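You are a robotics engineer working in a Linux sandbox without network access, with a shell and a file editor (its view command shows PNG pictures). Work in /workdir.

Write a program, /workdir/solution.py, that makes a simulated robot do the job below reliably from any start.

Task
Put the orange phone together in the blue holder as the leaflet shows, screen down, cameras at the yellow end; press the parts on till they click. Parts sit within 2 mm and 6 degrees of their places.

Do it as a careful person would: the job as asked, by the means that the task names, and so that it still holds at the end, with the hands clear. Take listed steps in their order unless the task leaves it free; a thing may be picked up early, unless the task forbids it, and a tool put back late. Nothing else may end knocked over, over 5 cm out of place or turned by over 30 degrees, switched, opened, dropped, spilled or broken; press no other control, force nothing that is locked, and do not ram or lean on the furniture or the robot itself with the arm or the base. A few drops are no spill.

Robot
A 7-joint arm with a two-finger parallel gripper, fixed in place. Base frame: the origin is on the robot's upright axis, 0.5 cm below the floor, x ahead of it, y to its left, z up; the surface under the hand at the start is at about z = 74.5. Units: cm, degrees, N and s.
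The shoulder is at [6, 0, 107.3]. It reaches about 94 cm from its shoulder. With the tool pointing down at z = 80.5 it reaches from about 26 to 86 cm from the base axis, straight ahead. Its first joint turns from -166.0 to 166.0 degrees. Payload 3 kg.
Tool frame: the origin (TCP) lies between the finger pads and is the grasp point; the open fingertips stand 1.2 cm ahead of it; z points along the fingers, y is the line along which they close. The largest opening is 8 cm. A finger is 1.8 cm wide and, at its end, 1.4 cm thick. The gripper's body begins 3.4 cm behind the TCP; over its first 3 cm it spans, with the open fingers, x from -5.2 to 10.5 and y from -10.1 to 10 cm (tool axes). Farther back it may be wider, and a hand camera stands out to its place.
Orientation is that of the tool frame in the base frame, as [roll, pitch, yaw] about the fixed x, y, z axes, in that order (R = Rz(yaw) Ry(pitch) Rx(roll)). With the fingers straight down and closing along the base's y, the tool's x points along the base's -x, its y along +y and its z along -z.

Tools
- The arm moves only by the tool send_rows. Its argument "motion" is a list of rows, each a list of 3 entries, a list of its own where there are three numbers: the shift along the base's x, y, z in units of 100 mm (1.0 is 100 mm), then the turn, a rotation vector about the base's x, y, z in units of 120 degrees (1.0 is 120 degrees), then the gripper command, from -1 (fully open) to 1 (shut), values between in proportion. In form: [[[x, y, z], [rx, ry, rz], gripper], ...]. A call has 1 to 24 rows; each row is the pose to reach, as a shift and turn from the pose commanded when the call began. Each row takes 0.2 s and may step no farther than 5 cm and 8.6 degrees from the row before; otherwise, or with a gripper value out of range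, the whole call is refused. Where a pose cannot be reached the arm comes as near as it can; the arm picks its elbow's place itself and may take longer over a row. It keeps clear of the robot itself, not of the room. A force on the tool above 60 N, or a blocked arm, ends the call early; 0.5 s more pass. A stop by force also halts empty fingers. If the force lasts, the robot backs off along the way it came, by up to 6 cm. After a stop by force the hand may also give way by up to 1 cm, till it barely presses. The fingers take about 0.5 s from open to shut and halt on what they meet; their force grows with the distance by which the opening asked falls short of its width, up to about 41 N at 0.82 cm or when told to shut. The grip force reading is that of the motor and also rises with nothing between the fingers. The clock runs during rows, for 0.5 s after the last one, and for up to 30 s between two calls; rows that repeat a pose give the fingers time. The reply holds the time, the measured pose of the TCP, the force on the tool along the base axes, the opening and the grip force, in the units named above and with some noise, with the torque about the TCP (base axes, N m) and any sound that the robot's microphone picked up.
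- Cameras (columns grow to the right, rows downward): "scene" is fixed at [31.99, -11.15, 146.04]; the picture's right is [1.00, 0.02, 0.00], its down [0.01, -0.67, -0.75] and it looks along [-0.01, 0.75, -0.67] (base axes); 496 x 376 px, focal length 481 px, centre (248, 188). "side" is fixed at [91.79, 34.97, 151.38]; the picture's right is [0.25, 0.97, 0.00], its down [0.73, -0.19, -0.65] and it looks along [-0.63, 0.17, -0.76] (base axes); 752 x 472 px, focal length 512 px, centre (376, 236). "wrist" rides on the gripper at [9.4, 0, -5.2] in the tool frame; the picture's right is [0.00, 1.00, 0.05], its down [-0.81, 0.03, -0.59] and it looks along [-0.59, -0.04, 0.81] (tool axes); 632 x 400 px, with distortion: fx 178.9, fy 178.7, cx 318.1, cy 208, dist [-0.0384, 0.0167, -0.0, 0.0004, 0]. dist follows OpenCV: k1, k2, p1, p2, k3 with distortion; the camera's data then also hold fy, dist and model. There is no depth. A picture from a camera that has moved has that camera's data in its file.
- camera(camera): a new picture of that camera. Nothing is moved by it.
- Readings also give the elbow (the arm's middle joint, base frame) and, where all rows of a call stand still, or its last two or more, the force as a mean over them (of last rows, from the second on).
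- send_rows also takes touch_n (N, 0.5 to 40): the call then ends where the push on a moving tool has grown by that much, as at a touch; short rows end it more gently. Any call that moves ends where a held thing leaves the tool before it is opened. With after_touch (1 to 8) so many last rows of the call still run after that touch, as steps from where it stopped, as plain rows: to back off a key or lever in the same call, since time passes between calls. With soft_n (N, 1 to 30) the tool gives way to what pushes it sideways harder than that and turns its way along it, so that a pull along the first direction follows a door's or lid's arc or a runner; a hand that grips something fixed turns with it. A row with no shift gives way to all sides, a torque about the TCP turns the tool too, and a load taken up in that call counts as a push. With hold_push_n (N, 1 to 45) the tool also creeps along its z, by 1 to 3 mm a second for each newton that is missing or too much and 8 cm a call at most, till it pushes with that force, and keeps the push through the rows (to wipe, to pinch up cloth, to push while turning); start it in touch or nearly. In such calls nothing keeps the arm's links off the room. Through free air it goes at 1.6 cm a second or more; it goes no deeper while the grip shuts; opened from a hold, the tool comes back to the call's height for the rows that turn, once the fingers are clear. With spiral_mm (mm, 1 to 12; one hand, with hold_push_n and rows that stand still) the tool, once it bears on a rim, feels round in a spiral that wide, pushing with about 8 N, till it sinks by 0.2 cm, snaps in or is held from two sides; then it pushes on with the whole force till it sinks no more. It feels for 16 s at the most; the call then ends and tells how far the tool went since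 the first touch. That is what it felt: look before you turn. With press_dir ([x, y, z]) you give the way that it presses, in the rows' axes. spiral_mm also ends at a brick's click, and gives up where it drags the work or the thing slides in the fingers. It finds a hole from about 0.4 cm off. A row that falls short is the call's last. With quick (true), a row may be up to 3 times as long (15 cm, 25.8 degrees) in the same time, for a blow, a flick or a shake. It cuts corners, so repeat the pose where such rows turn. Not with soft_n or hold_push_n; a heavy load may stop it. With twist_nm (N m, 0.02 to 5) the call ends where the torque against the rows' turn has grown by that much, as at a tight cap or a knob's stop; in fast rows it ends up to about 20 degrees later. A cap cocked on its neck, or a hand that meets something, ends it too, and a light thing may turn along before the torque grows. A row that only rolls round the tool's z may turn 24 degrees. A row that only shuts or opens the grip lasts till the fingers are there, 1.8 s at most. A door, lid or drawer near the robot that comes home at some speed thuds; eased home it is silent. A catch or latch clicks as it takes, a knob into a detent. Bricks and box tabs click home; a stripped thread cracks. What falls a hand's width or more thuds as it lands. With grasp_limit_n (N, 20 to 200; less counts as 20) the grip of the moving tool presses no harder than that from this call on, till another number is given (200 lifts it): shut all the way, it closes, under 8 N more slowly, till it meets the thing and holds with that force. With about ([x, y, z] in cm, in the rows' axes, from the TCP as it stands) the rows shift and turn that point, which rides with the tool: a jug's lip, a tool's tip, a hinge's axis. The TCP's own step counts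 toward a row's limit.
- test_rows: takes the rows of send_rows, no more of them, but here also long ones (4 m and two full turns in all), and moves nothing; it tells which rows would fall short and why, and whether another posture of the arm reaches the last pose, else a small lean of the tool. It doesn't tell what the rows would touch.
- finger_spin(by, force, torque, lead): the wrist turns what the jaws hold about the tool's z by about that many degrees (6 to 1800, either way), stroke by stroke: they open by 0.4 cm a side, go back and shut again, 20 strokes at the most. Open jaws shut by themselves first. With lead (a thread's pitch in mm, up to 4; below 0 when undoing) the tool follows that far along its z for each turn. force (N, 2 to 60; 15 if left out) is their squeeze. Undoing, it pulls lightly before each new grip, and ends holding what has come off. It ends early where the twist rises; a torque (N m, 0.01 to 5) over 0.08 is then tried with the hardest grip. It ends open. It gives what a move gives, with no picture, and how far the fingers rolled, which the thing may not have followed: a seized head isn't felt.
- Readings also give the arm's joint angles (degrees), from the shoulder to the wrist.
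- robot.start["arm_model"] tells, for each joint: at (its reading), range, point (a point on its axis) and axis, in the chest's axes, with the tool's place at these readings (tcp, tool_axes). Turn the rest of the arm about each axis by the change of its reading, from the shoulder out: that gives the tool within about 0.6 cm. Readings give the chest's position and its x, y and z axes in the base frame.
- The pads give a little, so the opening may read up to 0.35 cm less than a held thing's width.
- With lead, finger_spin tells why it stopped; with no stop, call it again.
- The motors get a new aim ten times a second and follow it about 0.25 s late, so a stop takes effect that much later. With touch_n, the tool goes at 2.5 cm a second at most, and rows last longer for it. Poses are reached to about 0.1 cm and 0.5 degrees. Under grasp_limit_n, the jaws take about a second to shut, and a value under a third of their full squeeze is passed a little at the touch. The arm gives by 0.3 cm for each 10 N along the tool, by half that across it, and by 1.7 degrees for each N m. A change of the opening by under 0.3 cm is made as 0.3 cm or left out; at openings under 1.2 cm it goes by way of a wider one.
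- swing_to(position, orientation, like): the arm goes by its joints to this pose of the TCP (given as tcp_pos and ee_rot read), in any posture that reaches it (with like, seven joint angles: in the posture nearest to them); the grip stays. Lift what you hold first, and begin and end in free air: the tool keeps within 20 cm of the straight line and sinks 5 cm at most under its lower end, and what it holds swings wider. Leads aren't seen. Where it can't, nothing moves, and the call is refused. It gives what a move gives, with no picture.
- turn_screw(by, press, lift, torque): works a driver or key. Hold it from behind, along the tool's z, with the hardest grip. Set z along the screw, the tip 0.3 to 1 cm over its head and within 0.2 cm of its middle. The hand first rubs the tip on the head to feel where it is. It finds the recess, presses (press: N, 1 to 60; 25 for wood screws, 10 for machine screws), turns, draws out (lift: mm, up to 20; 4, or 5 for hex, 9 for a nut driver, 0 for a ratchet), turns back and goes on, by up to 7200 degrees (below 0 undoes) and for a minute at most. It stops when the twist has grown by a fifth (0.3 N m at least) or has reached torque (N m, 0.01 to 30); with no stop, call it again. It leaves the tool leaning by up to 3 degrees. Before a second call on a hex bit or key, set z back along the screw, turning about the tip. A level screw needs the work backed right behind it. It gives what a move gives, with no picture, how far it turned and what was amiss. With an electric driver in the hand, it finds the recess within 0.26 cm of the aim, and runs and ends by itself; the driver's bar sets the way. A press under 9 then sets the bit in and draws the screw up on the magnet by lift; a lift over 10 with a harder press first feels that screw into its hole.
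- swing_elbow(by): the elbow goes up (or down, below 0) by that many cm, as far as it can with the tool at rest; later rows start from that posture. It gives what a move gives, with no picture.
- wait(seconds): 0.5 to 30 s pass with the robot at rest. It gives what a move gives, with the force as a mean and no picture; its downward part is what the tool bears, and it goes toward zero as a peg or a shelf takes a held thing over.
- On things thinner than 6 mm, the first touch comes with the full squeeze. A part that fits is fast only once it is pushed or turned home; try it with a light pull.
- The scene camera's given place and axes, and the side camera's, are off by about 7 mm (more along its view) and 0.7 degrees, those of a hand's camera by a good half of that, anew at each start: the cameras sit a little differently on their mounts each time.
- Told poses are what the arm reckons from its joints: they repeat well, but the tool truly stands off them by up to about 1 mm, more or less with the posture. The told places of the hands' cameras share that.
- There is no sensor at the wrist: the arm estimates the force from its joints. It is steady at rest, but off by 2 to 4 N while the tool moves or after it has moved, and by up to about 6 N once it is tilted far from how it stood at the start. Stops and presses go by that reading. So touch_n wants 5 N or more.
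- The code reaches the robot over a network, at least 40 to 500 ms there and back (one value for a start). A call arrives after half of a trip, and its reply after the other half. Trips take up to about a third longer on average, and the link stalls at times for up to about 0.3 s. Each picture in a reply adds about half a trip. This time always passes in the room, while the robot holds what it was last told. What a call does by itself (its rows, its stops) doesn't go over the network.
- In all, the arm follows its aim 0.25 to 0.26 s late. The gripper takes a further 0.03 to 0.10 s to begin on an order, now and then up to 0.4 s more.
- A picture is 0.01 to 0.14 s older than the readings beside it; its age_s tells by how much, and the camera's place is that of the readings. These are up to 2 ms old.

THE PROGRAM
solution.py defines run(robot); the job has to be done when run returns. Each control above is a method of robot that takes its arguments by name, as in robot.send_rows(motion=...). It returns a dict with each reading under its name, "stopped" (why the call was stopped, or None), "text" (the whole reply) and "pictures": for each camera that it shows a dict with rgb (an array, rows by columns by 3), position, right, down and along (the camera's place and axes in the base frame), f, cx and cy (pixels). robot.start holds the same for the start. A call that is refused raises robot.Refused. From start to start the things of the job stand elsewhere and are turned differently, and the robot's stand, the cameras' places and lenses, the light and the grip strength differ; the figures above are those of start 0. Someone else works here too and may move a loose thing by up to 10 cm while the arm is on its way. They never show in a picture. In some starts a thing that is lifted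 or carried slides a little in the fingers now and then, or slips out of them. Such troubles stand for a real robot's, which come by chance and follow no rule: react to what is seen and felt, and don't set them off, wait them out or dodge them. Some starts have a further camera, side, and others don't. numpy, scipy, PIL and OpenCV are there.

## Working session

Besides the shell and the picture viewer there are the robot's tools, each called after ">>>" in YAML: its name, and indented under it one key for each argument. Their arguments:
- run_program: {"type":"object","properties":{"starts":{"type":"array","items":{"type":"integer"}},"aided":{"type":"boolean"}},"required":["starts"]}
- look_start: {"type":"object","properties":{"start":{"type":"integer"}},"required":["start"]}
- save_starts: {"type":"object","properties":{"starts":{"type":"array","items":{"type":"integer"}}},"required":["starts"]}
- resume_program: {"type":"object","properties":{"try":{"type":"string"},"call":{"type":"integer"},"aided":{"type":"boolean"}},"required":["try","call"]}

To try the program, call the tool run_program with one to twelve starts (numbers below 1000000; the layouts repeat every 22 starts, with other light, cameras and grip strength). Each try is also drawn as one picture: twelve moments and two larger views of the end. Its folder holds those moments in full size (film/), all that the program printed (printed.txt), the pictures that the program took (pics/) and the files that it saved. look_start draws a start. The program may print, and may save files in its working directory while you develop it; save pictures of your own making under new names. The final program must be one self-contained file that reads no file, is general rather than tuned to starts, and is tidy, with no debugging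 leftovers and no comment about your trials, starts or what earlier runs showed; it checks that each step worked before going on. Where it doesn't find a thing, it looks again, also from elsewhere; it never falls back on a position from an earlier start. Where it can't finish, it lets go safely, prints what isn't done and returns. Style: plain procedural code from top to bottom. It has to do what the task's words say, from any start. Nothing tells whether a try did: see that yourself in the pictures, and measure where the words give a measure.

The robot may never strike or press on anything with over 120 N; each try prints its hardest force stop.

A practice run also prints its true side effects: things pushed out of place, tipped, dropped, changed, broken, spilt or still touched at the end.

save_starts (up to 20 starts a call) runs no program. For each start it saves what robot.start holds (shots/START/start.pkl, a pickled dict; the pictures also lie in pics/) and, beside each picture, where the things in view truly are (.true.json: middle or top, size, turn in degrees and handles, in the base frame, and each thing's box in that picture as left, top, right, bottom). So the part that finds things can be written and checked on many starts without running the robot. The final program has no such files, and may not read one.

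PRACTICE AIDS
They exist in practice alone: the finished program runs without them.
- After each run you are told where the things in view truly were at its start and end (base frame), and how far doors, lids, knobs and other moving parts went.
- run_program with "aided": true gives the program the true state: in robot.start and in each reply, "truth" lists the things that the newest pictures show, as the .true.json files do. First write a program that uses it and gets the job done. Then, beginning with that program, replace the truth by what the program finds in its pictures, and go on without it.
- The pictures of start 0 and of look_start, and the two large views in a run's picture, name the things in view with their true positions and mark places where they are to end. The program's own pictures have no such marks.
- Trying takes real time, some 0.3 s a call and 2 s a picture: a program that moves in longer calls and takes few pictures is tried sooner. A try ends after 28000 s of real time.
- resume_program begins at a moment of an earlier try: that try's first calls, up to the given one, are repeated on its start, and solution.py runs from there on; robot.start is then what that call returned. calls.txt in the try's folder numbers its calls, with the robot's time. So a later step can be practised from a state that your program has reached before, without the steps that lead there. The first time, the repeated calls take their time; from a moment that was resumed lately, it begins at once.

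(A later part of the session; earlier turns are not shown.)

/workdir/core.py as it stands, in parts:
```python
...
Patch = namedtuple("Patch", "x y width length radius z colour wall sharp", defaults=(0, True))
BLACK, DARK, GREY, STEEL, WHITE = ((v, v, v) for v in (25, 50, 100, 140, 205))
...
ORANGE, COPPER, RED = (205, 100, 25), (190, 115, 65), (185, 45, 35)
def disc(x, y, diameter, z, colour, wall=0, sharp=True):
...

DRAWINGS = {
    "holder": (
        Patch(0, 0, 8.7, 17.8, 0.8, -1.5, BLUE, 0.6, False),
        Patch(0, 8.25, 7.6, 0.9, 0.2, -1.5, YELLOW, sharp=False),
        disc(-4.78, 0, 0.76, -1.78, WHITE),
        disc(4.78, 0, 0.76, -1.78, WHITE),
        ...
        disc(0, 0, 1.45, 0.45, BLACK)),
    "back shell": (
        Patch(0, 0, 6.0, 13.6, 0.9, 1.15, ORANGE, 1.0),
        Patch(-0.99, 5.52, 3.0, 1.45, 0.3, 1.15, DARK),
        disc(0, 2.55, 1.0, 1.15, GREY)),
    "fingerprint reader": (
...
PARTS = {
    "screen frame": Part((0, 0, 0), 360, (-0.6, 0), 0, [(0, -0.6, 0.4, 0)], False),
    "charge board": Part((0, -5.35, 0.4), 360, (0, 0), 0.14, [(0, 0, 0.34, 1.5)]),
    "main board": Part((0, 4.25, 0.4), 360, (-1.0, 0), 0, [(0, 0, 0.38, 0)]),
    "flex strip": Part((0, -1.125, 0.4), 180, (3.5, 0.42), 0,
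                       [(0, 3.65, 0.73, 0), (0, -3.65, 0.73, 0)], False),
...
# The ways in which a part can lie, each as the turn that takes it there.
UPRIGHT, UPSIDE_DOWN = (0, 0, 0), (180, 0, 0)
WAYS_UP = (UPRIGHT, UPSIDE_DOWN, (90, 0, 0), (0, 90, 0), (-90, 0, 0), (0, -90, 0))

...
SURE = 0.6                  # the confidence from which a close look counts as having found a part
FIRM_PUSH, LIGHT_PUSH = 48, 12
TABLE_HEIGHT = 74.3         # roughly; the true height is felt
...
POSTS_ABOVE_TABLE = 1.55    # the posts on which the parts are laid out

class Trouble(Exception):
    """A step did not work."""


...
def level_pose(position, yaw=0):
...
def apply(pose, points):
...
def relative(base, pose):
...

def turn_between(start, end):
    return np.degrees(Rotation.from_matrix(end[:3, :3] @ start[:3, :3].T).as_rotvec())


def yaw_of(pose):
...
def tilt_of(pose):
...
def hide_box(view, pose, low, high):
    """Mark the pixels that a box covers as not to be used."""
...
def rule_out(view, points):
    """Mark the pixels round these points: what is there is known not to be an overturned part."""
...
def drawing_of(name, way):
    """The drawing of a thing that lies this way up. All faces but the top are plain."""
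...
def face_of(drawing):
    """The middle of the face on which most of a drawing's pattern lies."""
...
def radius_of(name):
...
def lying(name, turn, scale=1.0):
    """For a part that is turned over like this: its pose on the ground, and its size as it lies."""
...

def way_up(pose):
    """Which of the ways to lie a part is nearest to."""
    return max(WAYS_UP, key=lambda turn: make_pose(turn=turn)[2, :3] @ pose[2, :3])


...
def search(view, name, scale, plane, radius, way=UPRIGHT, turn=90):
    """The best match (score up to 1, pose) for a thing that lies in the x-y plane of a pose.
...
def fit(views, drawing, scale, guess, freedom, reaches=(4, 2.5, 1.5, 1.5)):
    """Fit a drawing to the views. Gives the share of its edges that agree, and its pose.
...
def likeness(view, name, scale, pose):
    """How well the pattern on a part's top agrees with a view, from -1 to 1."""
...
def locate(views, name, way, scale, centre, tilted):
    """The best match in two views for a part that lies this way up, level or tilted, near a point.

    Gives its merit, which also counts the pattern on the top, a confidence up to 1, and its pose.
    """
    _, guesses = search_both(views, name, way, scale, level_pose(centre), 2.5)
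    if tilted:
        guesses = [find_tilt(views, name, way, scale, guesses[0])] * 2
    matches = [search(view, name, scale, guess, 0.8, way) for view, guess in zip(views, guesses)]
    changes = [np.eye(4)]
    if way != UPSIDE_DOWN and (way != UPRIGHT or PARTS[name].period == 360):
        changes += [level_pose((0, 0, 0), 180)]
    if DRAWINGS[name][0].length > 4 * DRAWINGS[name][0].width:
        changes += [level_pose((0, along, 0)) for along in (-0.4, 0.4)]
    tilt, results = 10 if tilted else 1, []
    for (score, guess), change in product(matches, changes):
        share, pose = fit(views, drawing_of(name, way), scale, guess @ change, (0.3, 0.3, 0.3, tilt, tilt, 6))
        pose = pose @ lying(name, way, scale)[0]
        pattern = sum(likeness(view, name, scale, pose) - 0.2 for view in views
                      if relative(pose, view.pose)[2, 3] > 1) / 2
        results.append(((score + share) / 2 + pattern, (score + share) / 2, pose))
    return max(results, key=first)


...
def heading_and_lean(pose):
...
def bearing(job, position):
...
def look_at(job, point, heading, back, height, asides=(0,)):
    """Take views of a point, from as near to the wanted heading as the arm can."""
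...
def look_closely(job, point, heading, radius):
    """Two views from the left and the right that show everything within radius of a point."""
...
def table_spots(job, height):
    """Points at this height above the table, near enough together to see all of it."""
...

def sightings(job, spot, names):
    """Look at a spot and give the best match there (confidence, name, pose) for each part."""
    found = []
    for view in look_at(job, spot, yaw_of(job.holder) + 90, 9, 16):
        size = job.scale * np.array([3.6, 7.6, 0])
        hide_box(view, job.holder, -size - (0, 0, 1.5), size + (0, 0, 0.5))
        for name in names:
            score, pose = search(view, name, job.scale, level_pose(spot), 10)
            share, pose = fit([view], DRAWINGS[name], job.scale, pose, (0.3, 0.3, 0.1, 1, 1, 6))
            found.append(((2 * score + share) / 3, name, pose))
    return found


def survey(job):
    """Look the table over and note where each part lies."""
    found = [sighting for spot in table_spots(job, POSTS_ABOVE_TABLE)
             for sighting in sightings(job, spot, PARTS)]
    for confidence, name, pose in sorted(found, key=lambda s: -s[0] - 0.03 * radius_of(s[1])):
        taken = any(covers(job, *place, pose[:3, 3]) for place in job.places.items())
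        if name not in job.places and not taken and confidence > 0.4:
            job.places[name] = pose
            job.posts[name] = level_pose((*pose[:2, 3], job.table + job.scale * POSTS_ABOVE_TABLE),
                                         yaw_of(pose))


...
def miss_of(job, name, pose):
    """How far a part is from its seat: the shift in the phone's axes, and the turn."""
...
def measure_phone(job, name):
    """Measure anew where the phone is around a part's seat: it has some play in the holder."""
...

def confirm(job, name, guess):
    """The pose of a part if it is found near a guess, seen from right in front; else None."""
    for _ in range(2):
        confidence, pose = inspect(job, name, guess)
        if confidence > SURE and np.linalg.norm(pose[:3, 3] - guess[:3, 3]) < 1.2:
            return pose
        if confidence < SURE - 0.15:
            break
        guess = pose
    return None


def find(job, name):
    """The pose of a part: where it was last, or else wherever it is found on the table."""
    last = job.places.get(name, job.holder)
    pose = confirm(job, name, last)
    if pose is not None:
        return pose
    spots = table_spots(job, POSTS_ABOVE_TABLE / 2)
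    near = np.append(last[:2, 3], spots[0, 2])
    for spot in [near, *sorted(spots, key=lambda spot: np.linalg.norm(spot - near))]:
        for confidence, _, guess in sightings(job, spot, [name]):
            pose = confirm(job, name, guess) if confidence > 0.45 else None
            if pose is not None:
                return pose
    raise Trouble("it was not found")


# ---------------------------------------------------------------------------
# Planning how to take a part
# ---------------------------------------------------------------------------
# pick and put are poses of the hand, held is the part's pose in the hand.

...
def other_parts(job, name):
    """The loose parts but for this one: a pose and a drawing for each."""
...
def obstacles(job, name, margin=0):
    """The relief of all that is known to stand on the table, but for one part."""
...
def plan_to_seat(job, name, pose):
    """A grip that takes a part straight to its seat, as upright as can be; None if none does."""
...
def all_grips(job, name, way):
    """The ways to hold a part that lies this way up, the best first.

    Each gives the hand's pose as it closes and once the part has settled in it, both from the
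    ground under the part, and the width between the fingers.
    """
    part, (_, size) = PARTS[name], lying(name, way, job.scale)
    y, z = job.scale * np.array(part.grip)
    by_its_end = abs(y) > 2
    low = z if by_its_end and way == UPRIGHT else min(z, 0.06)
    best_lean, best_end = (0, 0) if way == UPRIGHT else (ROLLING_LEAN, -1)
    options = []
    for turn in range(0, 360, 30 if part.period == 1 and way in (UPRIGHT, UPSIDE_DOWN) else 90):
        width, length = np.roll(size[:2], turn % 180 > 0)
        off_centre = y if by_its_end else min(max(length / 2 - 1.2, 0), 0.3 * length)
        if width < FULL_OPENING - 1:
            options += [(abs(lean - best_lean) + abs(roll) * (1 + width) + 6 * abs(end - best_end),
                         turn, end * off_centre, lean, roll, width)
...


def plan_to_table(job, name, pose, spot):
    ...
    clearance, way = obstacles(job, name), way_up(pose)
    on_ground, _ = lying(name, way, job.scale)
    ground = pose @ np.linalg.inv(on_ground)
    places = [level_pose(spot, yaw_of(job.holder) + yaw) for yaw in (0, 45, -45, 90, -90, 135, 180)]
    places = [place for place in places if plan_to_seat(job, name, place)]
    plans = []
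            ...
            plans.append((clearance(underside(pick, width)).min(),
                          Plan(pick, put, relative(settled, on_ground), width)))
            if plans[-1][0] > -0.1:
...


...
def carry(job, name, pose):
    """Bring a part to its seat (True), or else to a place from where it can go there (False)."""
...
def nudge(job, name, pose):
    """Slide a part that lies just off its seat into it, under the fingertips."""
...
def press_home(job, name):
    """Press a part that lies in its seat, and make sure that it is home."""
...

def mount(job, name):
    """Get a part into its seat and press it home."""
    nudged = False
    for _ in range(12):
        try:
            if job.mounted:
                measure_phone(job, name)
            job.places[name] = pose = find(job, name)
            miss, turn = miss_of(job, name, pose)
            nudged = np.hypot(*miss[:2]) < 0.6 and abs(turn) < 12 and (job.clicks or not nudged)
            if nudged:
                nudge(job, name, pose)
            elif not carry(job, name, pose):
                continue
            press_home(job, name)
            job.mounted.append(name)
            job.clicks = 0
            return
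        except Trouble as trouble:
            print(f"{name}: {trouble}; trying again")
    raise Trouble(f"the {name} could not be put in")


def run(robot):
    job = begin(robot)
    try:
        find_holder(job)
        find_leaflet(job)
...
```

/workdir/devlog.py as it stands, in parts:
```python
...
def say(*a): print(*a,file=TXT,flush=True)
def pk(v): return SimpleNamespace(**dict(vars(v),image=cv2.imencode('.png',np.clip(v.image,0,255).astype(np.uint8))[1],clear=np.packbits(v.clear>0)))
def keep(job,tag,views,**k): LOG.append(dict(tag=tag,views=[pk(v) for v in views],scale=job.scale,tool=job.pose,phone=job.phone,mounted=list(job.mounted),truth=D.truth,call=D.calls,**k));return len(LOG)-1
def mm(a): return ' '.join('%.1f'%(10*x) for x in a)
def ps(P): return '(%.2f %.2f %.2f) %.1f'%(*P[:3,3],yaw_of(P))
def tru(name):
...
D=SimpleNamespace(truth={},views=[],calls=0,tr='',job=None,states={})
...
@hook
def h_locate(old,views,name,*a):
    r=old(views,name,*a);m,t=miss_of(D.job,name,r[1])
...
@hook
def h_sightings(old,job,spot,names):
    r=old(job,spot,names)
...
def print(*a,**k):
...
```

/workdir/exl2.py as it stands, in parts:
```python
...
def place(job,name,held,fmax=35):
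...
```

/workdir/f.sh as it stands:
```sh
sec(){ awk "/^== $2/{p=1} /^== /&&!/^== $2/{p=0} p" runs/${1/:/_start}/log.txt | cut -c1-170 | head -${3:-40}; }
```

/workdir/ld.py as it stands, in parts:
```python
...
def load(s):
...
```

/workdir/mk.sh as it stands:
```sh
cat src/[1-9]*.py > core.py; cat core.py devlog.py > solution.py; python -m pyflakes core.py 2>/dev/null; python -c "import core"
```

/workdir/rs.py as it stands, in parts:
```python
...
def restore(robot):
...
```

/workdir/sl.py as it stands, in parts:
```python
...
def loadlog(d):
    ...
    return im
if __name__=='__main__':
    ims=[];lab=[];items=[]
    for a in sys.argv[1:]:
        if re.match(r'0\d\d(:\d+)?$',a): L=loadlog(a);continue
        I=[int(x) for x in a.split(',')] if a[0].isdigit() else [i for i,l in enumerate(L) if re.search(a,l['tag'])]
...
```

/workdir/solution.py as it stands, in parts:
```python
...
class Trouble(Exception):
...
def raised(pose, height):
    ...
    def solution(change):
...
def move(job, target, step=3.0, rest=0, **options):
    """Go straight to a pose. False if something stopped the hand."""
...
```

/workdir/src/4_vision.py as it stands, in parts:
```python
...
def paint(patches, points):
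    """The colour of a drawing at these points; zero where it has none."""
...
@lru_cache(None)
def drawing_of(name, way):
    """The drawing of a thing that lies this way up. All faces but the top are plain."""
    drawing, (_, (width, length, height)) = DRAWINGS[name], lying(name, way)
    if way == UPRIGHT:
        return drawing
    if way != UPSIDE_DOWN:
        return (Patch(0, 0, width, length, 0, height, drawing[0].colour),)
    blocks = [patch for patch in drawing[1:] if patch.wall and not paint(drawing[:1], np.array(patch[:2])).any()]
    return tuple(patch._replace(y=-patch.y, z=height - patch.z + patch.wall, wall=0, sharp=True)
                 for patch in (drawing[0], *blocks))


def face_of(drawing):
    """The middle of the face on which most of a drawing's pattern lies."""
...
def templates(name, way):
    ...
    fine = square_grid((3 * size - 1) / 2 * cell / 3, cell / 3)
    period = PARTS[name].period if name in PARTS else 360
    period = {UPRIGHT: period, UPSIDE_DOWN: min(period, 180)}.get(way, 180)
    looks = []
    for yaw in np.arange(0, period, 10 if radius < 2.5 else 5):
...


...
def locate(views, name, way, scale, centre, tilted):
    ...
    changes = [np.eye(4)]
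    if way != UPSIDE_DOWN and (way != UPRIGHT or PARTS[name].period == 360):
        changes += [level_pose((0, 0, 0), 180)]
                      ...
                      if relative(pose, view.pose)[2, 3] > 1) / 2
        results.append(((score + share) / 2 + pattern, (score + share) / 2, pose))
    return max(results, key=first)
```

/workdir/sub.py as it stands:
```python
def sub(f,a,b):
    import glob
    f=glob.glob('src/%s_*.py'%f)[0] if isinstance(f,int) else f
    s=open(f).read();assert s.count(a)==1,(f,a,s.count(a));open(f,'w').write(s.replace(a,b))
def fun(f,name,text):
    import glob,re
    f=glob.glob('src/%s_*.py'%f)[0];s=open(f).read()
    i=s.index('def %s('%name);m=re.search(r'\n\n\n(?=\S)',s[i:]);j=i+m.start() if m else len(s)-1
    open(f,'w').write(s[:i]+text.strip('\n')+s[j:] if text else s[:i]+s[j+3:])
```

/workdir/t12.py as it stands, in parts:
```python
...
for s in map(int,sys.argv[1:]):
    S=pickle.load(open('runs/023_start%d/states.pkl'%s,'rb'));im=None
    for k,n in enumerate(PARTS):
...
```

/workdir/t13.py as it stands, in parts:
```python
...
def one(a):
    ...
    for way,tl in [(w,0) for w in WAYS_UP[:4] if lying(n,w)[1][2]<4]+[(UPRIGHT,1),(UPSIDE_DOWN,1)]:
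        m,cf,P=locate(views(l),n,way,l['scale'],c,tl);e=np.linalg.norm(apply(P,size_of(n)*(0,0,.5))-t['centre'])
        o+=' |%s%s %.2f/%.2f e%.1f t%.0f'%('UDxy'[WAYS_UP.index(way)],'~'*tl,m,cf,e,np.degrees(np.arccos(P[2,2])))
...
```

View /workdir/start0/pics/000_side.png

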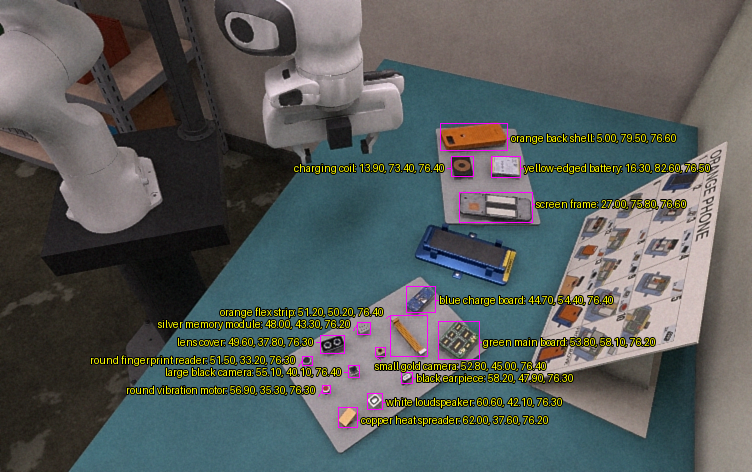

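```bash
cd /workdir && cat > p.py <<'EOF'
from sub import *
sub(4,'''def way_up(pose):''','''def ways_to_lie(name):
    """The ways up in which a part can rest and that can be told apart."""
    return [way for way in WAYS_UP[:4] if lying(name, way)[1][2] < 4
            and (way != UPSIDE_DOWN or len(DRAWINGS[name]) > 1)]


def way_up(pose):''')
fun(6,'sightings','''
def known_tops(job, name):
    """The middles of the posts and of the other loose parts."""
    return ([pose[:3, 3] for pose in job.posts.values()]
            + [apply(pose, face_of(drawing)) for pose, drawing in other_parts(job, name)])


def sightings(job, spot, wanted, known=()):
    """Look at a spot and give the best match (confidence, name, pose) for each part and way up."""
    found = []
    for view in look_at(job, spot, yaw_of(job.holder) + 90, 9, 16):
        size = job.scale * np.array([3.6, 7.6, 0])
        hide_box(view, job.holder, -size - (0, 0, 1.5), size + (0, 0, 0.5))
        rule_out(view, known)
        for name, way in wanted:
            score, pose = search(view, name, job.scale, level_pose(spot), 10, way)
            share, pose = fit([view], drawing_of(name, way), job.scale, pose,
                              (0.3, 0.3, 0.1, 1, 1, 6))
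            found.append(((2 * score + share) / 3 - PLAIN_DOUBT * (way != UPRIGHT), name,
                          pose @ lying(name, way, job.scale)[0]))
    return found
''')
sub(6,'sightings(job, spot, PARTS)]','sightings(job, spot, [(name, UPRIGHT) for name in PARTS])]')
sub(2,'FIRM_PUSH,','PLAIN_DOUBT = 0.12          # taken off it for the plain faces, which other things resemble\nFIRM_PUSH,')
fun(7,'inspect','''
def ground_under(job, name, pose):
    """The pose of the plane on which a part rests, whichever way up it lies."""
    return pose @ np.linalg.inv(lying(name, way_up(pose), job.scale)[0])


def explanations(job, views, name, ways, centre, tilted):
    """For each way up the best match (merit, confidence, pose) for a part near a point."""
    found = []
    for way in ways:
        merit, confidence, ground = locate(views, name, way, job.scale, centre, tilted)
        on_ground, size = lying(name, way, job.scale)
        if way != UPRIGHT:
            standing_out = obstacles(job, name)(ground[:3, 3]) + size[2]
            doubt = 0 if 0.15 < standing_out < size[2] + 2.5 else 0.3
            merit, confidence = merit - doubt, confidence - doubt - PLAIN_DOUBT
        if tilt_of(ground) < 3:
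            ground = level_pose(ground[:3, 3], yaw_of(ground))
        ground[2, 3] = max(ground[2, 3], job.table)
        found.append((merit - 0.05 * tilted, confidence, ground @ on_ground))
    return found


def inspect(job, name, guess):
    """Look closely for a part at a place. Gives the confidence that it is there, and its pose."""
    plan, centre = plan_to_seat(job, name, guess), ground_under(job, name, guess)[:3, 3]
    heading = heading_and_lean(plan.pick)[0] if plan else bearing(job, centre)
    views = look_closely(job, centre, heading, radius_of(name))
    if not views:
        return 0, guess
    for view in views:
        rule_out(view, known_tops(job, name))
    ways = ways_to_lie(name)
    found = explanations(job, views, name, ways, centre, False)
    if max(found, key=first)[1] < SURE + 0.15:
        flat = [way for way in ways if way in (UPRIGHT, UPSIDE_DOWN)]
        found += explanations(job, views, name, flat, centre, True)
    return max(found, key=first)[1:]
''')
fun(7,'confirm','''
def confirm(job, name, guess):
    """The pose of a part if it is found near a guess, seen from right in front; else None."""
    for _ in range(2):
        confidence, pose = inspect(job, name, guess)
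        if confidence > SURE and distance(pose, guess) < 1.2:
            return pose
        if confidence < SURE - 0.15:
            break
        guess = pose
    return None
''')
fun(7,'find','''
def find(job, name):
    """The pose of a part: where it was last, or else wherever it is found on the table."""
    last = job.places.get(name, job.holder)
    spots = table_spots(job, POSTS_ABOVE_TABLE / 2)
    near = np.append(last[:2, 3], spots[0, 2])
    guesses, tried = [(1, last)], []
    for spot in [near, *sorted(spots, key=lambda spot: np.linalg.norm(spot - near)), near]:
        if guesses:
            _, guess = max(guesses, key=lambda guess: guess[0] - 0.01 * distance(guess[1], last))
            pose = confirm(job, name, guess)
            if pose is not None:
                return pose
            tried.append(guess)
        seen = sightings(job, spot, [(name, way) for way in ways_to_lie(name)],
                         known_tops(job, name) + [pose[:3, 3] for pose in tried])
        guesses += [(confidence, pose) for confidence, _, pose in seen if confidence > 0.42]
        guesses = [guess for guess in guesses if all(distance(guess[1], t) > 1 for t in tried)]
    raise Trouble(NOT_FOUND)
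''')
sub(3,'def turn_between','''def distance(pose, other):
    return np.linalg.norm(pose[:3, 3] - other[:3, 3])


def turn_between''')
sub(2,'''

class Trouble''','''
NOT_FOUND = "it was not found"


class Trouble''')
sub(4,'''        pose = pose @ lying(name, way, scale)[0]
        pattern = sum(likeness(view, name, scale, pose) - 0.2 for view in views
                      if relative(pose, view.pose)[2, 3] > 1) / 2
''','''        part = pose @ lying(name, way, scale)[0]
        pattern = sum(likeness(view, name, scale, part) - 0.2 for view in views
                      if relative(part, view.pose)[2, 3] > 1) / 2
''')
sub(4,'''    Gives its merit, which also counts the pattern on the top, a confidence up to 1, and its pose.
''','''    Gives its merit, which also counts the pattern on the top, a confidence up to 1, and the pose
    of the plane on which it rests.
''')
fun(7,'mount','''
def mount(job, name):
    """Get a part into its seat and press it home."""
    nudged, troubles = False, []
    for _ in range(14):
        try:
            if job.mounted:
                measure_phone(job, name)
            job.places[name] = pose = find(job, name)
            miss, turn = miss_of(job, name, pose)
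            close = np.hypot(*miss[:2]) < 0.6 and abs(turn) < 12 and way_up(pose) == UPRIGHT
            nudged = close and (job.clicks or not nudged)
            if nudged:
                nudge(job, name, pose)
            elif not carry(job, name, pose):
                continue
            press_home(job, name)
            job.mounted.append(name)
            job.clicks = 0
            return
        except Trouble as trouble:
            print(f"{name}: {trouble}")
            troubles.append(str(trouble))
            if troubles.count(NOT_FOUND) == 2:
                break
    raise Trouble(f"the {name} could not be put in")
''')
sub(7,'''    on_ground, _ = lying(name, way, job.scale)
    ground = pose @ np.linalg.inv(on_ground)
''','''    ground = ground_under(job, name, pose)
''')
sub(7,'relative(settled, on_ground), width','relative(ground @ settled, pose), width')
sub('devlog.py',"dict(vars(v),image","dict(vars(v),unknown=None,image")
s=open('devlog.py').read()
i=s.index('def h_locate');j=s.index('@hook',i)
s=s[:i]+'''def h_explanations(old,job,views,name,ways,centre,tilted):
    r=old(job,views,name,ways,centre,tilted);D.iv=views,centre
    D.ex+=''.join(' %s%s%.2f/%.2f'%('UDxy'[WAYS_UP.index(w)],'~'*tilted,m,c) for w,(m,c,_) in zip(ways,r));return r
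@hook
def h_inspect(old,job,name,guess):
    D.ex='';D.iv=[],None;r=old(job,name,guess);m,t=miss_of(job,name,r[1])
    say('  loc',keep(job,'l '+name,D.iv[0],name=name,pose=r[1],args=(job.scale,D.iv[1])),D.ex,ps(r[1]),'tilt %.0f'%np.degrees(np.arccos(np.clip(r[1][2,2],-1,1))),('miss '+mm(m)+' %.1f'%t) if np.linalg.norm(m)<3 else '',tru(name));return r
'''+s[j:]
i=s.index('def h_sightings');j=s.index('@hook',i)
s=s[:i]+'''def h_sightings(old,job,spot,*a):
    r=old(job,spot,*a)
    if r: i=keep(job,'s '+r[0][1],D.views[-1:],name=r[0][1],pose=max(r,key=first)[2],spot=spot,holder=job.holder)
    if 0<len(r)<6: say('  sight',i,*['%.2f (%.1f %.1f)'%(c,*P[:2,3]) for c,_,P in r])
    return r
'''+s[j:]
open('devlog.py','w').write(s)
EOF
python p.py && sh mk.sh && cat > t14.py <<'EOF'
# offline: run new inspect on logged close looks, compare with the truth
from sl import *
import core,time
from multiprocessing import Pool
cv2.setNumThreads(1)
def tr(l): return next((t for n,t in l['truth'].items() if all(w in n for w in l['name'].split())),None)
def one(a):
    r,i,l,st=a;t=tr(l);n=l['name'];t0=time.time()
    job=SimpleNamespace(**pickle.loads(st));core.look_closely=lambda *a:views(l);ex=[]
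    old=core.explanations
    def e(job,v,n,ways,c,tl):
        q=old(job,v,n,ways,c,tl);ex.extend('%s%s%.2f/%.2f'%('UDxy'[WAYS_UP.index(w)],'~'*tl,m,c) for w,(m,c,_) in zip(ways,q));return q
    core.explanations=e
    cf,P=core.inspect(job,n,level_pose(l['args'][1]));core.explanations=old
    d=relative(l['pose'],P)
    return '%s %d %s T%s c%.2f d%.2f t%.0f %s %.0fs'%(r,i,n[:9],t and t['tilt'],cf,np.linalg.norm(d[:3,3]),np.degrees(np.arccos(np.clip(P[2,2],-1,1))),' '.join(ex),time.time()-t0)
if __name__=='__main__':
    A=[]
    for a in sys.argv[1:]:
        if re.match(r'0\d\d(:\d+)?$',a): r=a;L=loadlog(a);S=pickle.load(open('runs/'+a.replace(':','_start')+'/states.pkl','rb'));continue
        A+=[(r,i,L[i],S[L[i]['name']][1]) for i in ([int(x) for x in a.split(',')] if a[0].isdigit() else [i for i,l in enumerate(L) if re.search(a,l['tag'])])]
    print('\n'.join(Pool(2).map(one,A)))
EOF
OMP_NUM_THREADS=1 python t14.py 025:0 '^l' 025:9 '^l' 025:11 62,64,70,75 025:21 23,26
```

```text
025:0 22 screen fr T0 c0.77 d0.00 t0 U1.47/0.77 D0.56/0.44 2s
025:0 24 screen fr T0 c0.80 d0.00 t0 U1.49/0.80 D0.32/0.20 1s
025:0 27 charge bo T0 c0.76 d0.00 t0 U0.98/0.76 D0.27/0.15 x0.50/0.38 2s
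025:0 30 main boar T0 c0.82 d0.00 t0 U1.32/0.82 D0.37/0.25 3s
025:0 32 main boar T0 c0.76 d0.00 t0 U1.14/0.76 D0.24/0.12 1s
025:0 35 flex stri T0 c0.79 d0.00 t0 U0.96/0.79 D0.74/0.62 y0.78/0.54 2s
025:0 37 flex stri T2 c0.77 d0.00 t0 U1.13/0.77 D0.70/0.58 y0.25/0.20 1s
025:0 39 earpiece T0 c0.93 d0.00 t0 U1.61/0.93 D0.40/0.28 x0.57/0.35 y0.47/0.35 1s
025:0 42 memory mo T0 c0.75 d0.00 t0 U1.45/0.75 D0.08/-0.04 x0.56/0.44 y0.51/0.39 U~1.45/0.79 D~0.32/0.25 1s
025:0 45 heat spre T0 c0.58 d0.93 t90 U0.61/0.81 x0.70/0.58 y0.38/0.34 U~0.58/0.84 1s
025:0 48 large cam T0 c0.79 d0.00 t0 U1.22/0.79 D0.33/0.21 x0.43/0.34 y0.43/0.34 1s
025:0 51 small cam T0 c0.87 d0.00 t0 U1.38/0.87 D0.34/0.22 x0.48/0.33 y0.48/0.33 1s
025:0 54 loudspeak T0 c0.87 d0.00 t0 U1.57/0.87 D0.45/0.33 x0.49/0.37 y0.40/0.28 1s
025:0 57 vibration T0 c0.97 d0.00 t0 U1.54/0.97 D0.21/0.09 x0.35/0.25 y0.35/0.25 1s
025:0 60 battery T0 c0.72 d0.00 t0 U1.46/0.72 D0.51/0.39 U~1.40/0.72 D~0.47/0.40 3s
025:0 62 battery T0 c0.69 d0.00 t0 U1.40/0.69 D0.59/0.47 U~1.38/0.73 D~0.53/0.46 2s
025:0 65 charging  T0 c0.88 d0.00 t0 U1.61/0.88 D0.52/0.40 1s
025:0 68 back shel T0 c0.79 d0.00 t0 U1.52/0.79 D0.87/0.75 2s
025:0 70 back shel T0 c0.74 d1.29 t180 U0.83/0.65 D0.86/0.74 U~0.78/0.65 D~0.80/0.73 2s
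025:0 73 fingerpri T0 c0.96 d0.00 t0 U1.59/0.96 D0.58/0.46 x0.45/0.32 y0.45/0.32 1s
025:0 76 lens cove T0 c0.82 d0.00 t0 U1.41/0.82 D0.54/0.42 x0.47/0.35 y0.43/0.31 1s
025:9 21 screen fr T0 c0.83 d0.00 t0 U1.55/0.83 D0.64/0.52 0s
025:9 22 screen fr T0 c0.85 d0.00 t0 U1.56/0.85 D0.38/0.26 0s
025:9 23 screen fr T0 c0.86 d0.00 t0 U1.57/0.86 D0.41/0.29 0s
025:9 26 charge bo T0 c0.85 d0.00 t0 U1.06/0.85 D0.33/0.21 x0.54/0.42 1s
025:9 29 main boar T0 c0.83 d0.00 t0 U1.32/0.83 D0.41/0.29 0s
025:9 31 main boar T0 c0.81 d0.00 t0 U1.33/0.81 D0.32/0.20 1s
025:9 34 flex stri T0 c0.83 d0.01 t0 U1.25/0.83 D0.74/0.62 y0.85/0.56 1s
025:9 36 flex stri T0 c0.78 d0.26 t0 U1.22/0.78 D0.45/0.33 y0.54/0.42 1s
025:9 38 flex stri T0 c0.77 d0.00 t0 U1.16/0.77 D0.44/0.32 y0.20/0.22 1s
025:9 39 flex stri T0 c0.76 d0.11 t0 U1.18/0.76 D0.43/0.31 y0.24/0.22 1s
025:9 41 earpiece T0 c0.91 d0.00 t0 U1.57/0.91 D0.44/0.32 x0.56/0.34 y0.45/0.33 1s
025:9 44 memory mo T0 c0.85 d0.00 t0 U1.57/0.85 D0.35/0.23 x0.43/0.31 y0.54/0.42 1s
025:9 47 heat spre T0 c0.83 d0.00 t0 U0.66/0.83 x0.63/0.51 y0.48/0.42 1s
025:9 50 large cam T0 c0.85 d0.00 t0 U1.28/0.85 D0.06/-0.06 x0.49/0.37 y0.48/0.36 1s
025:9 53 small cam T0 c0.83 d0.00 t0 U1.30/0.83 D0.39/0.27 x0.51/0.39 y0.51/0.39 0s
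025:9 56 loudspeak T0 c0.86 d0.00 t0 U1.57/0.86 D0.41/0.29 x0.39/0.27 y0.37/0.25 1s
025:9 59 vibration T0 c0.96 d0.00 t0 U1.57/0.96 D0.28/0.16 x0.60/0.48 y0.60/0.48 1s
025:9 62 battery T0 c0.78 d0.00 t0 U1.55/0.78 D0.57/0.45 1s
025:9 65 charging  T0 c0.90 d0.00 t0 U1.62/0.90 D0.45/0.33 0s
025:9 68 back shel T0 c0.85 d0.00 t0 U1.35/0.85 D0.89/0.77 0s
025:9 70 back shel T0 c0.63 d0.00 t0 U0.86/0.63 D0.82/0.70 U~0.81/0.63 D~0.55/0.48 2s
025:9 73 fingerpri T0 c0.96 d0.00 t0 U1.64/0.96 D-0.06/-0.18 x0.47/0.31 y0.47/0.31 1s
025:9 76 lens cove T0 c0.91 d0.00 t0 U1.54/0.91 D0.48/0.36 x0.53/0.41 y0.45/0.33 1s
025:11 62 battery T12 c0.50 d0.61 t27 U0.84/0.37 D0.28/0.16 U~1.03/0.50 D~0.02/-0.05 2s
025:11 64 battery T12 c0.80 d0.20 t12 U1.16/0.58 D0.42/0.30 U~1.50/0.80 D~0.57/0.50 2s
025:11 70 battery T12 c0.79 d0.32 t12 U1.07/0.55 D0.39/0.27 U~1.48/0.79 D~0.48/0.41 2s
025:11 75 battery T12 c0.48 d0.00 t0 U1.00/0.48 D-0.01/-0.13 U~0.99/0.51 D~0.18/0.11 2s
025:21 23 screen fr T17 c0.82 d0.34 t17 U1.04/0.51 D0.40/0.28 U~1.47/0.82 D~0.65/0.58 4s
025:21 26 screen fr T17 c0.84 d0.16 t17 U0.97/0.45 D0.44/0.32 U~1.50/0.84 D~0.63/0.56 2s
```

```bash
cd /workdir && . ./f.sh; sec 025:0 back 30; python sl.py 025:0 68,70 025:9 70
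```

```text
== back shell call 595 t 830.2
  phone 67 -0.6 -0.5 -0.03 share 0.50
  loc 68 0.80 (5.01 79.62 75.88) 176.2 tilt 0.2   T[5.0, 79.5] 176/0 z[76.0, 77.2]
  take 613 off 0.0 -0.6 0.2 open 6.31/6.34 lean 3 wrist 176
  letgo 618 0.4 0.3 -0.4 [-1.3, -1.2, 2.4]
   gf [(7.68, 0.0), (7.68, 0.0)]
  phone 69 0.3 -0.1 0.05 share 0.45
  loc 70 0.68 (28.68 45.92 74.44) -36.6 tilt 0.3   T[28.7, 45.9] -37/0 z[74.5, 75.7]
  take 633 off -0.3 -0.2 0.0 open 6.27/6.34 lean 0 wrist -10
  hand 71  | 0.97 y-0.2 r1.6 | 0.82 y-0.4 r1.1 (36.21 66.04 79.03) -36.6  T[36.2, 66.0] -37/1 z[79.0, 80.3]
  letgo 644 -0.2 0.8 0.0 [-1.6, -0.3, 3.9]
   gf [(7.56, 0.1), (7.56, 0.1)]
  touch 649 0.7 lean 0
    ! 651 ['heard: snap'] (36.13 66.03 79.56) -126.5
  push 652  9/-0:0.4 15/0:-0.6 3/-1:0.3 | xy -0.2 -0.3
```

View /workdir/v/a.png

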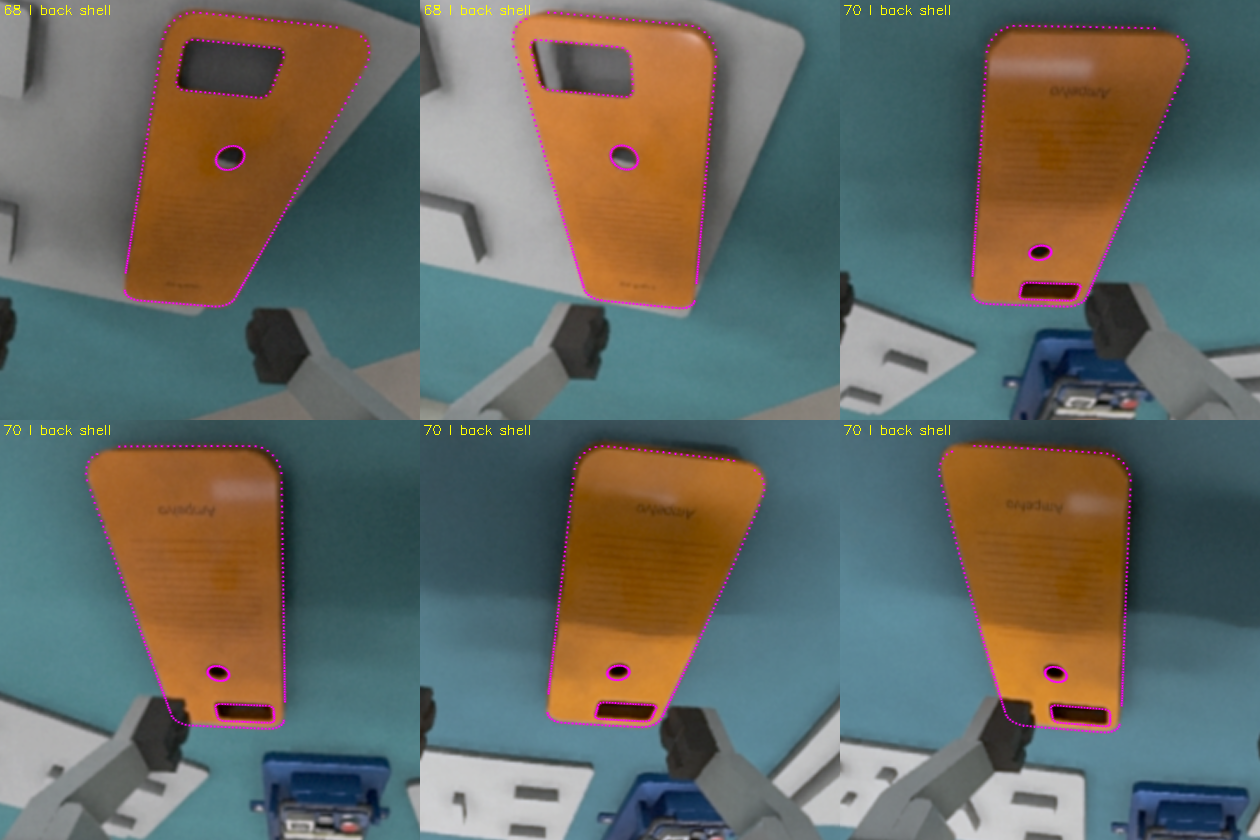

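```bash
cd /workdir && sed -i 's/c,tl);e=/c,tl);P=P@lying(n,way,l["scale"])[0];e=/' t13.py && OMP_NUM_THREADS=1 python t13.py 026 '^x' | cut -c1-220
```

```text
026 1 earpiece T180: |U 0.43/0.51 e0.2 t0 |D 0.83/0.83 e0.3 t180 |x 0.55/0.55 e1.5 t90 |y 0.62/0.62 e0.7 t90 |U~ 0.55/0.50 e0.1 t20 |D~ 0.78/0.78 e0.2 t167 2s
026 4 memory mo T180: |U 0.17/0.22 e1.4 t0 |D 0.93/0.93 e0.1 t180 |x 0.50/0.50 e3.6 t90 |y 0.57/0.57 e3.0 t90 |U~ 0.24/0.43 e0.2 t13 |D~ 0.94/0.94 e0.1 t179 3s
026 8 large cam T180: |U -0.02/0.27 e2.1 t0 |D 0.91/0.91 e0.1 t180 |x 0.72/0.72 e0.3 t90 |y 0.72/0.72 e0.3 t90 |U~ 0.05/0.31 e2.1 t16 |D~ 0.92/0.92 e0.1 t176 2s
026 11 small cam T180: |U 0.30/0.32 e0.2 t0 |D 0.95/0.95 e0.1 t180 |x 0.69/0.61 e0.8 t90 |y 0.69/0.62 e0.8 t90 |U~ 0.33/0.36 e0.2 t8 |D~ 0.93/0.93 e0.1 t176 2s
026 14 loudspeak T90: |U 0.26/0.28 e4.3 t0 |D 0.36/0.36 e1.0 t180 |x 1.07/0.89 e0.1 t90 |y 0.88/0.80 e0.3 t90 |U~ 0.32/0.36 e0.4 t61 |D~ 0.39/0.39 e1.1 t130 3s
026 16 loudspeak T180: |U 0.04/0.35 e0.1 t0 |D 0.96/0.96 e0.1 t180 |x 0.61/0.52 e0.8 t90 |y 0.43/0.67 e0.6 t90 |U~ -0.04/0.34 e0.2 t22 |D~ 0.96/0.96 e0.1 t180 2s
026 21 lens cove T90: |U 0.02/0.18 e2.2 t0 |D 0.32/0.32 e1.7 t180 |x 0.82/0.79 e0.9 t90 |y 0.68/0.75 e1.1 t90 |U~ 0.01/0.16 e2.1 t3 |D~ 0.39/0.39 e1.7 t174 2s
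026 23 lens cove T180: |U 0.17/0.33 e0.3 t0 |D 0.81/0.81 e0.2 t179 |x 0.54/0.54 e3.5 t90 |y 0.34/0.34 e3.1 t90 |U~ 0.18/0.33 e0.3 t2 |D~ 0.88/0.88 e0.2 t176 2s
026 27 flex stri T180: |U 0.68/0.72 e0.6 t1 |D 0.82/0.82 e0.1 t179 |y 0.46/0.46 e2.1 t90 |U~ 0.75/0.75 e0.6 t11 |D~ 0.83/0.83 e0.1 t177 3s
026 30 main boar T180: |U 0.21/0.39 e0.2 t2 |D 0.90/0.90 e0.1 t179 |U~ 0.20/0.39 e0.2 t2 |D~ 0.90/0.90 e0.1 t179 4s
```

```bash
cd /workdir && cat > p.py <<'EOF'
from sub import *
fun(4,'drawing_of','''
def drawing_of(name, way):
    """The drawing of a thing that lies this way up. All faces but the top are plain."""
    (body, *rest), (_, (width, length, height)) = DRAWINGS[name], lying(name, way)
    if way == UPRIGHT:
        return DRAWINGS[name]
    if way != UPSIDE_DOWN:
        return (Patch(0, 0, width, length, 0, height, body.colour),)
    blocks = [patch for patch in rest if patch.wall and not paint([body], np.array(patch[:2])).any()]
    holes = [patch for patch in rest if patch in SHELL_HOLES]
    return tuple(patch._replace(y=-patch.y, z=height - patch.z + patch.wall, wall=0, sharp=True)
                 for patch in (body, *blocks, *holes))
''')
sub(1,'''    "back shell": (
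        Patch(0, 0, 6.0, 13.6, 0.9, 1.15, ORANGE, 1.0),
        Patch(-0.99, 5.52, 3.0, 1.45, 0.3, 1.15, DARK),
        disc(0, 2.55, 1.0, 1.15, GREY)),''','''    "back shell": (
        Patch(0, 0, 6.0, 13.6, 0.9, 1.15, ORANGE, 1.0), *SHELL_HOLES),''')
sub(1,'DRAWINGS = {','SHELL_HOLES = (Patch(-0.99, 5.52, 3.0, 1.45, 0.3, 1.15, DARK), disc(0, 2.55, 1.0, 1.15, GREY))\n\nDRAWINGS = {')
sub(4,'''    period = PARTS[name].period if name in PARTS else 360
    period = {UPRIGHT: period, UPSIDE_DOWN: min(period, 180)}.get(way, 180)
''','''    period = period_of(name, way)
''')
sub(4,'''def way_up(pose):''','''def period_of(name, way):
    """The turn after which a thing that lies this way up looks the same again."""
    if way not in FLAT_WAYS:
        return 180
    return PARTS[name].period if name in PARTS else 360


def way_up(pose):''')
sub(4,"    if way != UPSIDE_DOWN and (way != UPRIGHT or PARTS[name].period == 360):","    if way not in FLAT_WAYS or PARTS[name].period == 360:")
sub(4,'''        results.append(((score''','''        if len(DRAWINGS[name]) == 1:
            pattern = 0.1 * (way == UPRIGHT)
        results.append(((score''')
sub(2,'''UPRIGHT, UPSIDE_DOWN = (0, 0, 0), (180, 0, 0)
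WAYS_UP = (UPRIGHT, UPSIDE_DOWN, ''','''UPRIGHT, UPSIDE_DOWN = FLAT_WAYS = (0, 0, 0), (180, 0, 0)
WAYS_UP = (*FLAT_WAYS, ''')
sub(7,"way in (UPRIGHT, UPSIDE_DOWN)]","way in FLAT_WAYS]")
sub(7,"way in (UPRIGHT, UPSIDE_DOWN) else","way in FLAT_WAYS else")
EOF
python p.py && sh mk.sh && OMP_NUM_THREADS=1 python t14.py 025:0 '^l (back|heat)' 025:9 '^l (back|heat)' 025:3 '^l' 025:13 '^l' 025:15 '^l' 025:8 '^l [^b]' | awk '{c=0;d=0;for(i=1;i<=NF;i++){if($i~/^c0/)c=substr($i,2);if($i~/^d[0-9]/)d=substr($i,2)}; if(c<0.72||d>0.03||/back|heat/)print}'
```

```text
025:0 45 heat spre T0 c0.81 d0.00 t0 U0.91/0.81 x0.70/0.58 y0.46/0.34 1s
025:0 68 back shel T0 c0.79 d0.00 t0 U1.52/0.79 D0.73/0.61 2s
025:0 70 back shel T0 c0.65 d0.14 t0 U0.83/0.65 D0.70/0.58 U~0.78/0.65 D~0.65/0.58 2s
025:9 47 heat spre T0 c0.83 d0.00 t0 U0.93/0.83 x0.63/0.51 y0.54/0.42 1s
025:9 68 back shel T0 c0.85 d0.00 t0 U1.35/0.85 D0.73/0.61 1s
025:9 70 back shel T0 c0.63 d0.00 t0 U0.86/0.63 D0.65/0.53 U~0.81/0.63 D~0.48/0.41 2s
025:3 43 heat spre T0 c0.92 d0.00 t0 U1.02/0.92 x0.60/0.48 y0.65/0.53 1s
025:3 45 heat spre T0 c0.88 d0.09 t15 U0.81/0.71 x0.77/0.65 y0.78/0.66 U~0.93/0.88 1s
025:3 68 back shel T0 c0.82 d0.00 t0 U1.50/0.82 D0.75/0.63 2s
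025:3 70 back shel T0 c0.67 d0.00 t0 U0.77/0.67 D0.71/0.59 U~0.71/0.67 D~0.66/0.59 2s
025:13 27 charge bo T0 c0.68 d0.00 t0 U0.90/0.68 D0.25/0.13 x0.54/0.42 U~0.88/0.70 D~0.50/0.43 3s
025:13 40 memory mo T0 c0.35 d3.13 t90 U0.02/0.15 D0.33/0.21 x0.47/0.35 y0.42/0.30 U~0.17/0.32 D~0.46/0.39 1s
025:13 47 heat spre T0 c0.88 d0.00 t0 U0.98/0.88 x0.63/0.51 y0.66/0.54 1s
025:13 49 heat spre T0 c0.75 d0.00 t0 U0.85/0.75 x0.76/0.64 y0.73/0.61 0s
025:13 52 large cam T0 c0.69 d0.01 t0 U1.03/0.69 D0.50/0.38 x0.38/0.29 y0.38/0.29 U~1.00/0.71 D~0.21/0.14 1s
025:13 72 back shel T0 c0.78 d0.00 t0 U1.25/0.78 D0.67/0.55 1s
025:15 34 flex stri T0 c0.84 d0.21 t0 U1.17/0.84 D0.74/0.62 y0.15/0.06 1s
025:15 36 flex stri T0 c0.74 d0.07 t0 U0.82/0.74 D0.42/0.30 y0.39/0.22 U~0.42/0.62 D~0.37/0.30 3s
025:15 44 heat spre T0 c0.77 d0.00 t0 U0.87/0.77 x0.58/0.46 y0.76/0.64 0s
025:15 67 back shel T0 c0.81 d0.01 t0 U1.55/0.81 D0.70/0.58 1s
025:15 69 back shel T0 c0.66 d0.03 t0 U0.89/0.66 D0.68/0.56 U~0.84/0.67 D~0.48/0.41 2s
025:8 33 flex stri T0 c0.77 d0.07 t0 U1.06/0.77 D0.72/0.60 y0.88/0.61 1s
025:8 43 heat spre T0 c0.93 d0.00 t0 U1.03/0.93 x0.67/0.55 y0.69/0.57 0s
```

```bash
cd /workdir && cat > p.py <<'EOF'
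from sub import *
sub(4,"pattern = 0.1 * (way == UPRIGHT)","pattern = 0.15 * (way == UPRIGHT)")
sub(7,'''            merit, confidence = merit - doubt, confidence - doubt - PLAIN_DOUBT
''','''            merit -= doubt + 0.02 * np.median(size)
            confidence -= doubt + PLAIN_DOUBT
''')
sub(7,'''    """For each way up the best match (merit, confidence, pose) for a part near a point."""
''','''    """For each way up the best match (merit, confidence, pose) for a part near a point.

    An overturned part is less likely the wider it is, and has to stand out from what it lies on.
    """
''')
EOF
python p.py && sh mk.sh && python rs.py 025:8 'back shell' >> solution.py && cat >> solution.py <<'EOF'
def resume(robot):
    job=restore(robot)
    for name in list(PARTS)[len(job.mounted):][:1]: mount(job,name)
EOF
cat t12.py
```

```text
from ld import *
import time,sys
ims=[]
for s in map(int,sys.argv[1:]):
    S=pickle.load(open('runs/023_start%d/states.pkl'%s,'rb'));im=None
    for k,n in enumerate(PARTS):
        if n not in S: break
        j=SimpleNamespace(**pickle.loads(S[n][1]));j.table=j.holder[2,3]-2.24*j.scale
        if im is None:
            G=apply(j.holder,square_grid(40,.125));h=G[...,2]-obstacles(j,'')(G)-j.table;im=cv2.cvtColor(np.uint8(h*50+30),8)
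        px=lambda p:np.int32((apply(np.linalg.inv(j.holder),p)[:,:2]+40)*8)
        p=plan_to_seat(j,n,j.places[n]) or plan_to_table(j,n,j.places[n],apply(j.holder,(0,-13-radius_of(n),-2.24*j.scale)))
        t=time.time();r=safest_route(j,n,p);P=np.array(r)
        if s==int(sys.argv[1]): print(n,len(r),'%.1fs'%(time.time()-t),'z %.1f %.1f'%(P[:,2,3].min()-j.table-1.2,P[:,2,3].max()-j.table-1.2),'end %.1f'%(P[-1,2,3]-p.put[2,3]),'gap %.1f str %.1f step %.1f'%(leaflet_gap(j,P).min(),stretch(j,P).max(),np.linalg.norm(np.diff(P[:,:3,3],axis=0),axis=1).max()),'%.1f'%max(np.linalg.norm(turn_between(a,b)) for a,b in zip(r,r[1:])))
        cv2.polylines(im,[px(P[:,:3,3])],False,cv2.cvtColor(np.uint8([[[k*47%180,255,255]]]),cv2.COLOR_HSV2BGR)[0,0].tolist(),1,cv2.LINE_AA)
    ims.append(im[60:480][::-1])
mont(ims,2,'v/a.png')runs/025_start8 call 578
```

>>> resume_program:
  try: "025_start8"
  call: 578
  aided: true

```text
start 8: the program ran to its end; ended at 1157 s after 67 calls; force stops 0; side effects: the hand isn't clear of ph shell; picture: runs/027_start8/film.png
truly, at the start (base frame, cm): screen frame middle [23.1, 64.9, 76.6], turned 101.0 degrees; orange flex strip middle [53.1, 43.4, 76.7], turned -59.0 degrees; green main board middle [53.9, 51.0, 76.5], turned -47.0 degrees; blue charge board middle [45.9, 46.2, 76.6], turned 109.0 degrees; black earpiece middle [60.5, 41.9, 76.6], turned -59.0 degrees; silver memory module middle [63.3, 37.6, 76.5], turned -56.0 degrees; copper heat spreader middle [66.3, 32.9, 76.5], turned -77.0 degrees; large black camera middle [55.7, 39.0, 76.6], turned -59.0 degrees; small gold camera middle [56.6, 27.0, 76.6], turned 110.0 degrees; round vibration motor middle [61.1, 30.2, 76.6], turned 121.0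 degrees; white loudspeaker middle [51.0, 36.1, 76.6], turned -59.0 degrees; yellow-edged battery middle [25.8, 74.1, 76.5], turned 87.0 degrees; charging coil middle [17.4, 71.2, 76.4], turned -83.0 degrees; orange back shell middle [18.0, 81.8, 76.5], turned 93.0 degrees; lens cover middle [54.1, 31.4, 76.6], turned -31.0 degrees; round fingerprint reader middle [58.5, 34.3, 76.6], turned 110.0 degrees
truly, at the end (base frame, cm): screen frame middle [39.3, 58.4, 77.1], turned -47.0 degrees; orange flex strip middle [38.5, 57.7, 77.5], turned -48.0 degrees; green main board middle [42.2, 61.1, 77.3], turned -47.0 degrees; blue charge board middle [35.6, 55.0, 77.4], turned -47.0 degrees; copper heat spreader middle [41.2, 61.5, 77.5], turned -47.0 degrees; white loudspeaker middle [36.4, 53.8, 77.6], turned -47.0 degrees; yellow-edged battery middle [38.5, 57.7, 77.4], turned -47.0 degrees; charging coil middle [38.5, 57.7, 77.6], turned -47.0 degrees; orange back shell middle [39.3, 58.4, 77.5], turned -47.0 degrees; lens cover middle [54.1, 31.4, 76.6], turned -31.0 degrees; round fingerprint reader middle [58.5, 34.3, 76.6], turned 110.0 degrees; housing parts rest middle [22.0, 73.0, 75.8], turned -73.0 degrees; leaflet middle [58.4, 75.8, 88.9], turned -45.0 degrees; module rest middle [55.5, 39.4, 75.5], turned -59.0 degrees
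```

```bash
cd /workdir && cat runs/027_start8/log.txt | cut -c1-190; sed -i "s/runs\/023/runs\/025/" t12.py; python t12.py 0 9 13 15 | tail -4; cat > mr.sh <<'EOF'
# usage: sh mr.sh run key [count]  -> solution.py that resumes and mounts count parts
sh mk.sh && python rs.py "$1" "$2" >> solution.py && cat >> solution.py <<EOT
def resume(robot):
    job=restore(robot)
    if not hasattr(job,'table'):
        job.table=job.holder[2,3]-2.24*job.scale
    if not hasattr(job,'posts'): job.posts=dict(job.places)
    job.posts={n:level_pose((*p[:2,3],job.table+1.55*job.scale),yaw_of(p)) for n,p in job.posts.items()}
    for name in list(PARTS)[len(job.mounted):][:${3:-1}]: mount(job,name)
    move(job,raised(job.pose,10))
EOT
EOF
sh mr.sh 025:21 82
```

```text
== back shell call 578 t 1030.2
  phone 0 -0.4 -0.3 -0.09 share 0.49
  loc 1  U1.56/0.86 D0.63/0.62 (18.12 81.80 75.96) 93.6 tilt 0   T[18.0, 81.8] 93/0 z[76.0, 77.1]
  take 598 off 0.0 -0.5 1.6 open 5.61/5.62 lean 9 wrist 99
  letgo 603 -0.5 0.2 3.3 [-0.2, 0.3, 1.2]
   gf [(6.8, 0.0), (6.8, 0.0)]
  phone 2 -0.1 -0.0 0.01 share 0.50
  loc 3  U0.89/0.64 D0.60/0.60 U~0.88/0.67 D~0.57/0.61 (28.84 40.66 74.71) -45.9 tilt 0   T[28.7, 40.5] -46/0 z[74.7, 75.8]
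  take 622 off 0.4 1.0 0.5 open 5.56/5.62 lean 0 wrist -17
  hand 4  | 0.56 y1.5 r0.8 | 0.54 y-0.2 r0.5 (39.32 58.45 78.82) -47.1  T[39.1, 58.3] -47/0 z[78.8, 79.9]
  letgo 636 0.2 1.4 0.2 [-0.9, 1.8, 1.4]
   gf [(6.77, 0.1), (6.77, 0.0)]
  touch 641 0.9 lean 0
    ! 643 ['heard: snap'] (39.28 58.40 79.32) -137.1
  push 644  7/-1:0.6 13/-0:-0.4 -2/-0:0.7 | xy -0.0 -0.2
cpu 7.516049595
charging coil 20 0.2s z 3.0 4.4 end 1.2 gap 14.3 str 65.6 step 2.1 5.5
back shell 54 0.7s z 3.0 3.4 end 2.9 gap 18.2 str 70.7 step 2.1 7.1
fingerprint reader 32 0.2s z 3.0 4.8 end 0.9 gap 10.9 str 66.9 step 2.3 5.9
lens cover 28 0.2s z 3.0 5.1 end 1.2 gap 9.0 str 69.8 step 2.1 6.5runs/025_start21 call 82
```

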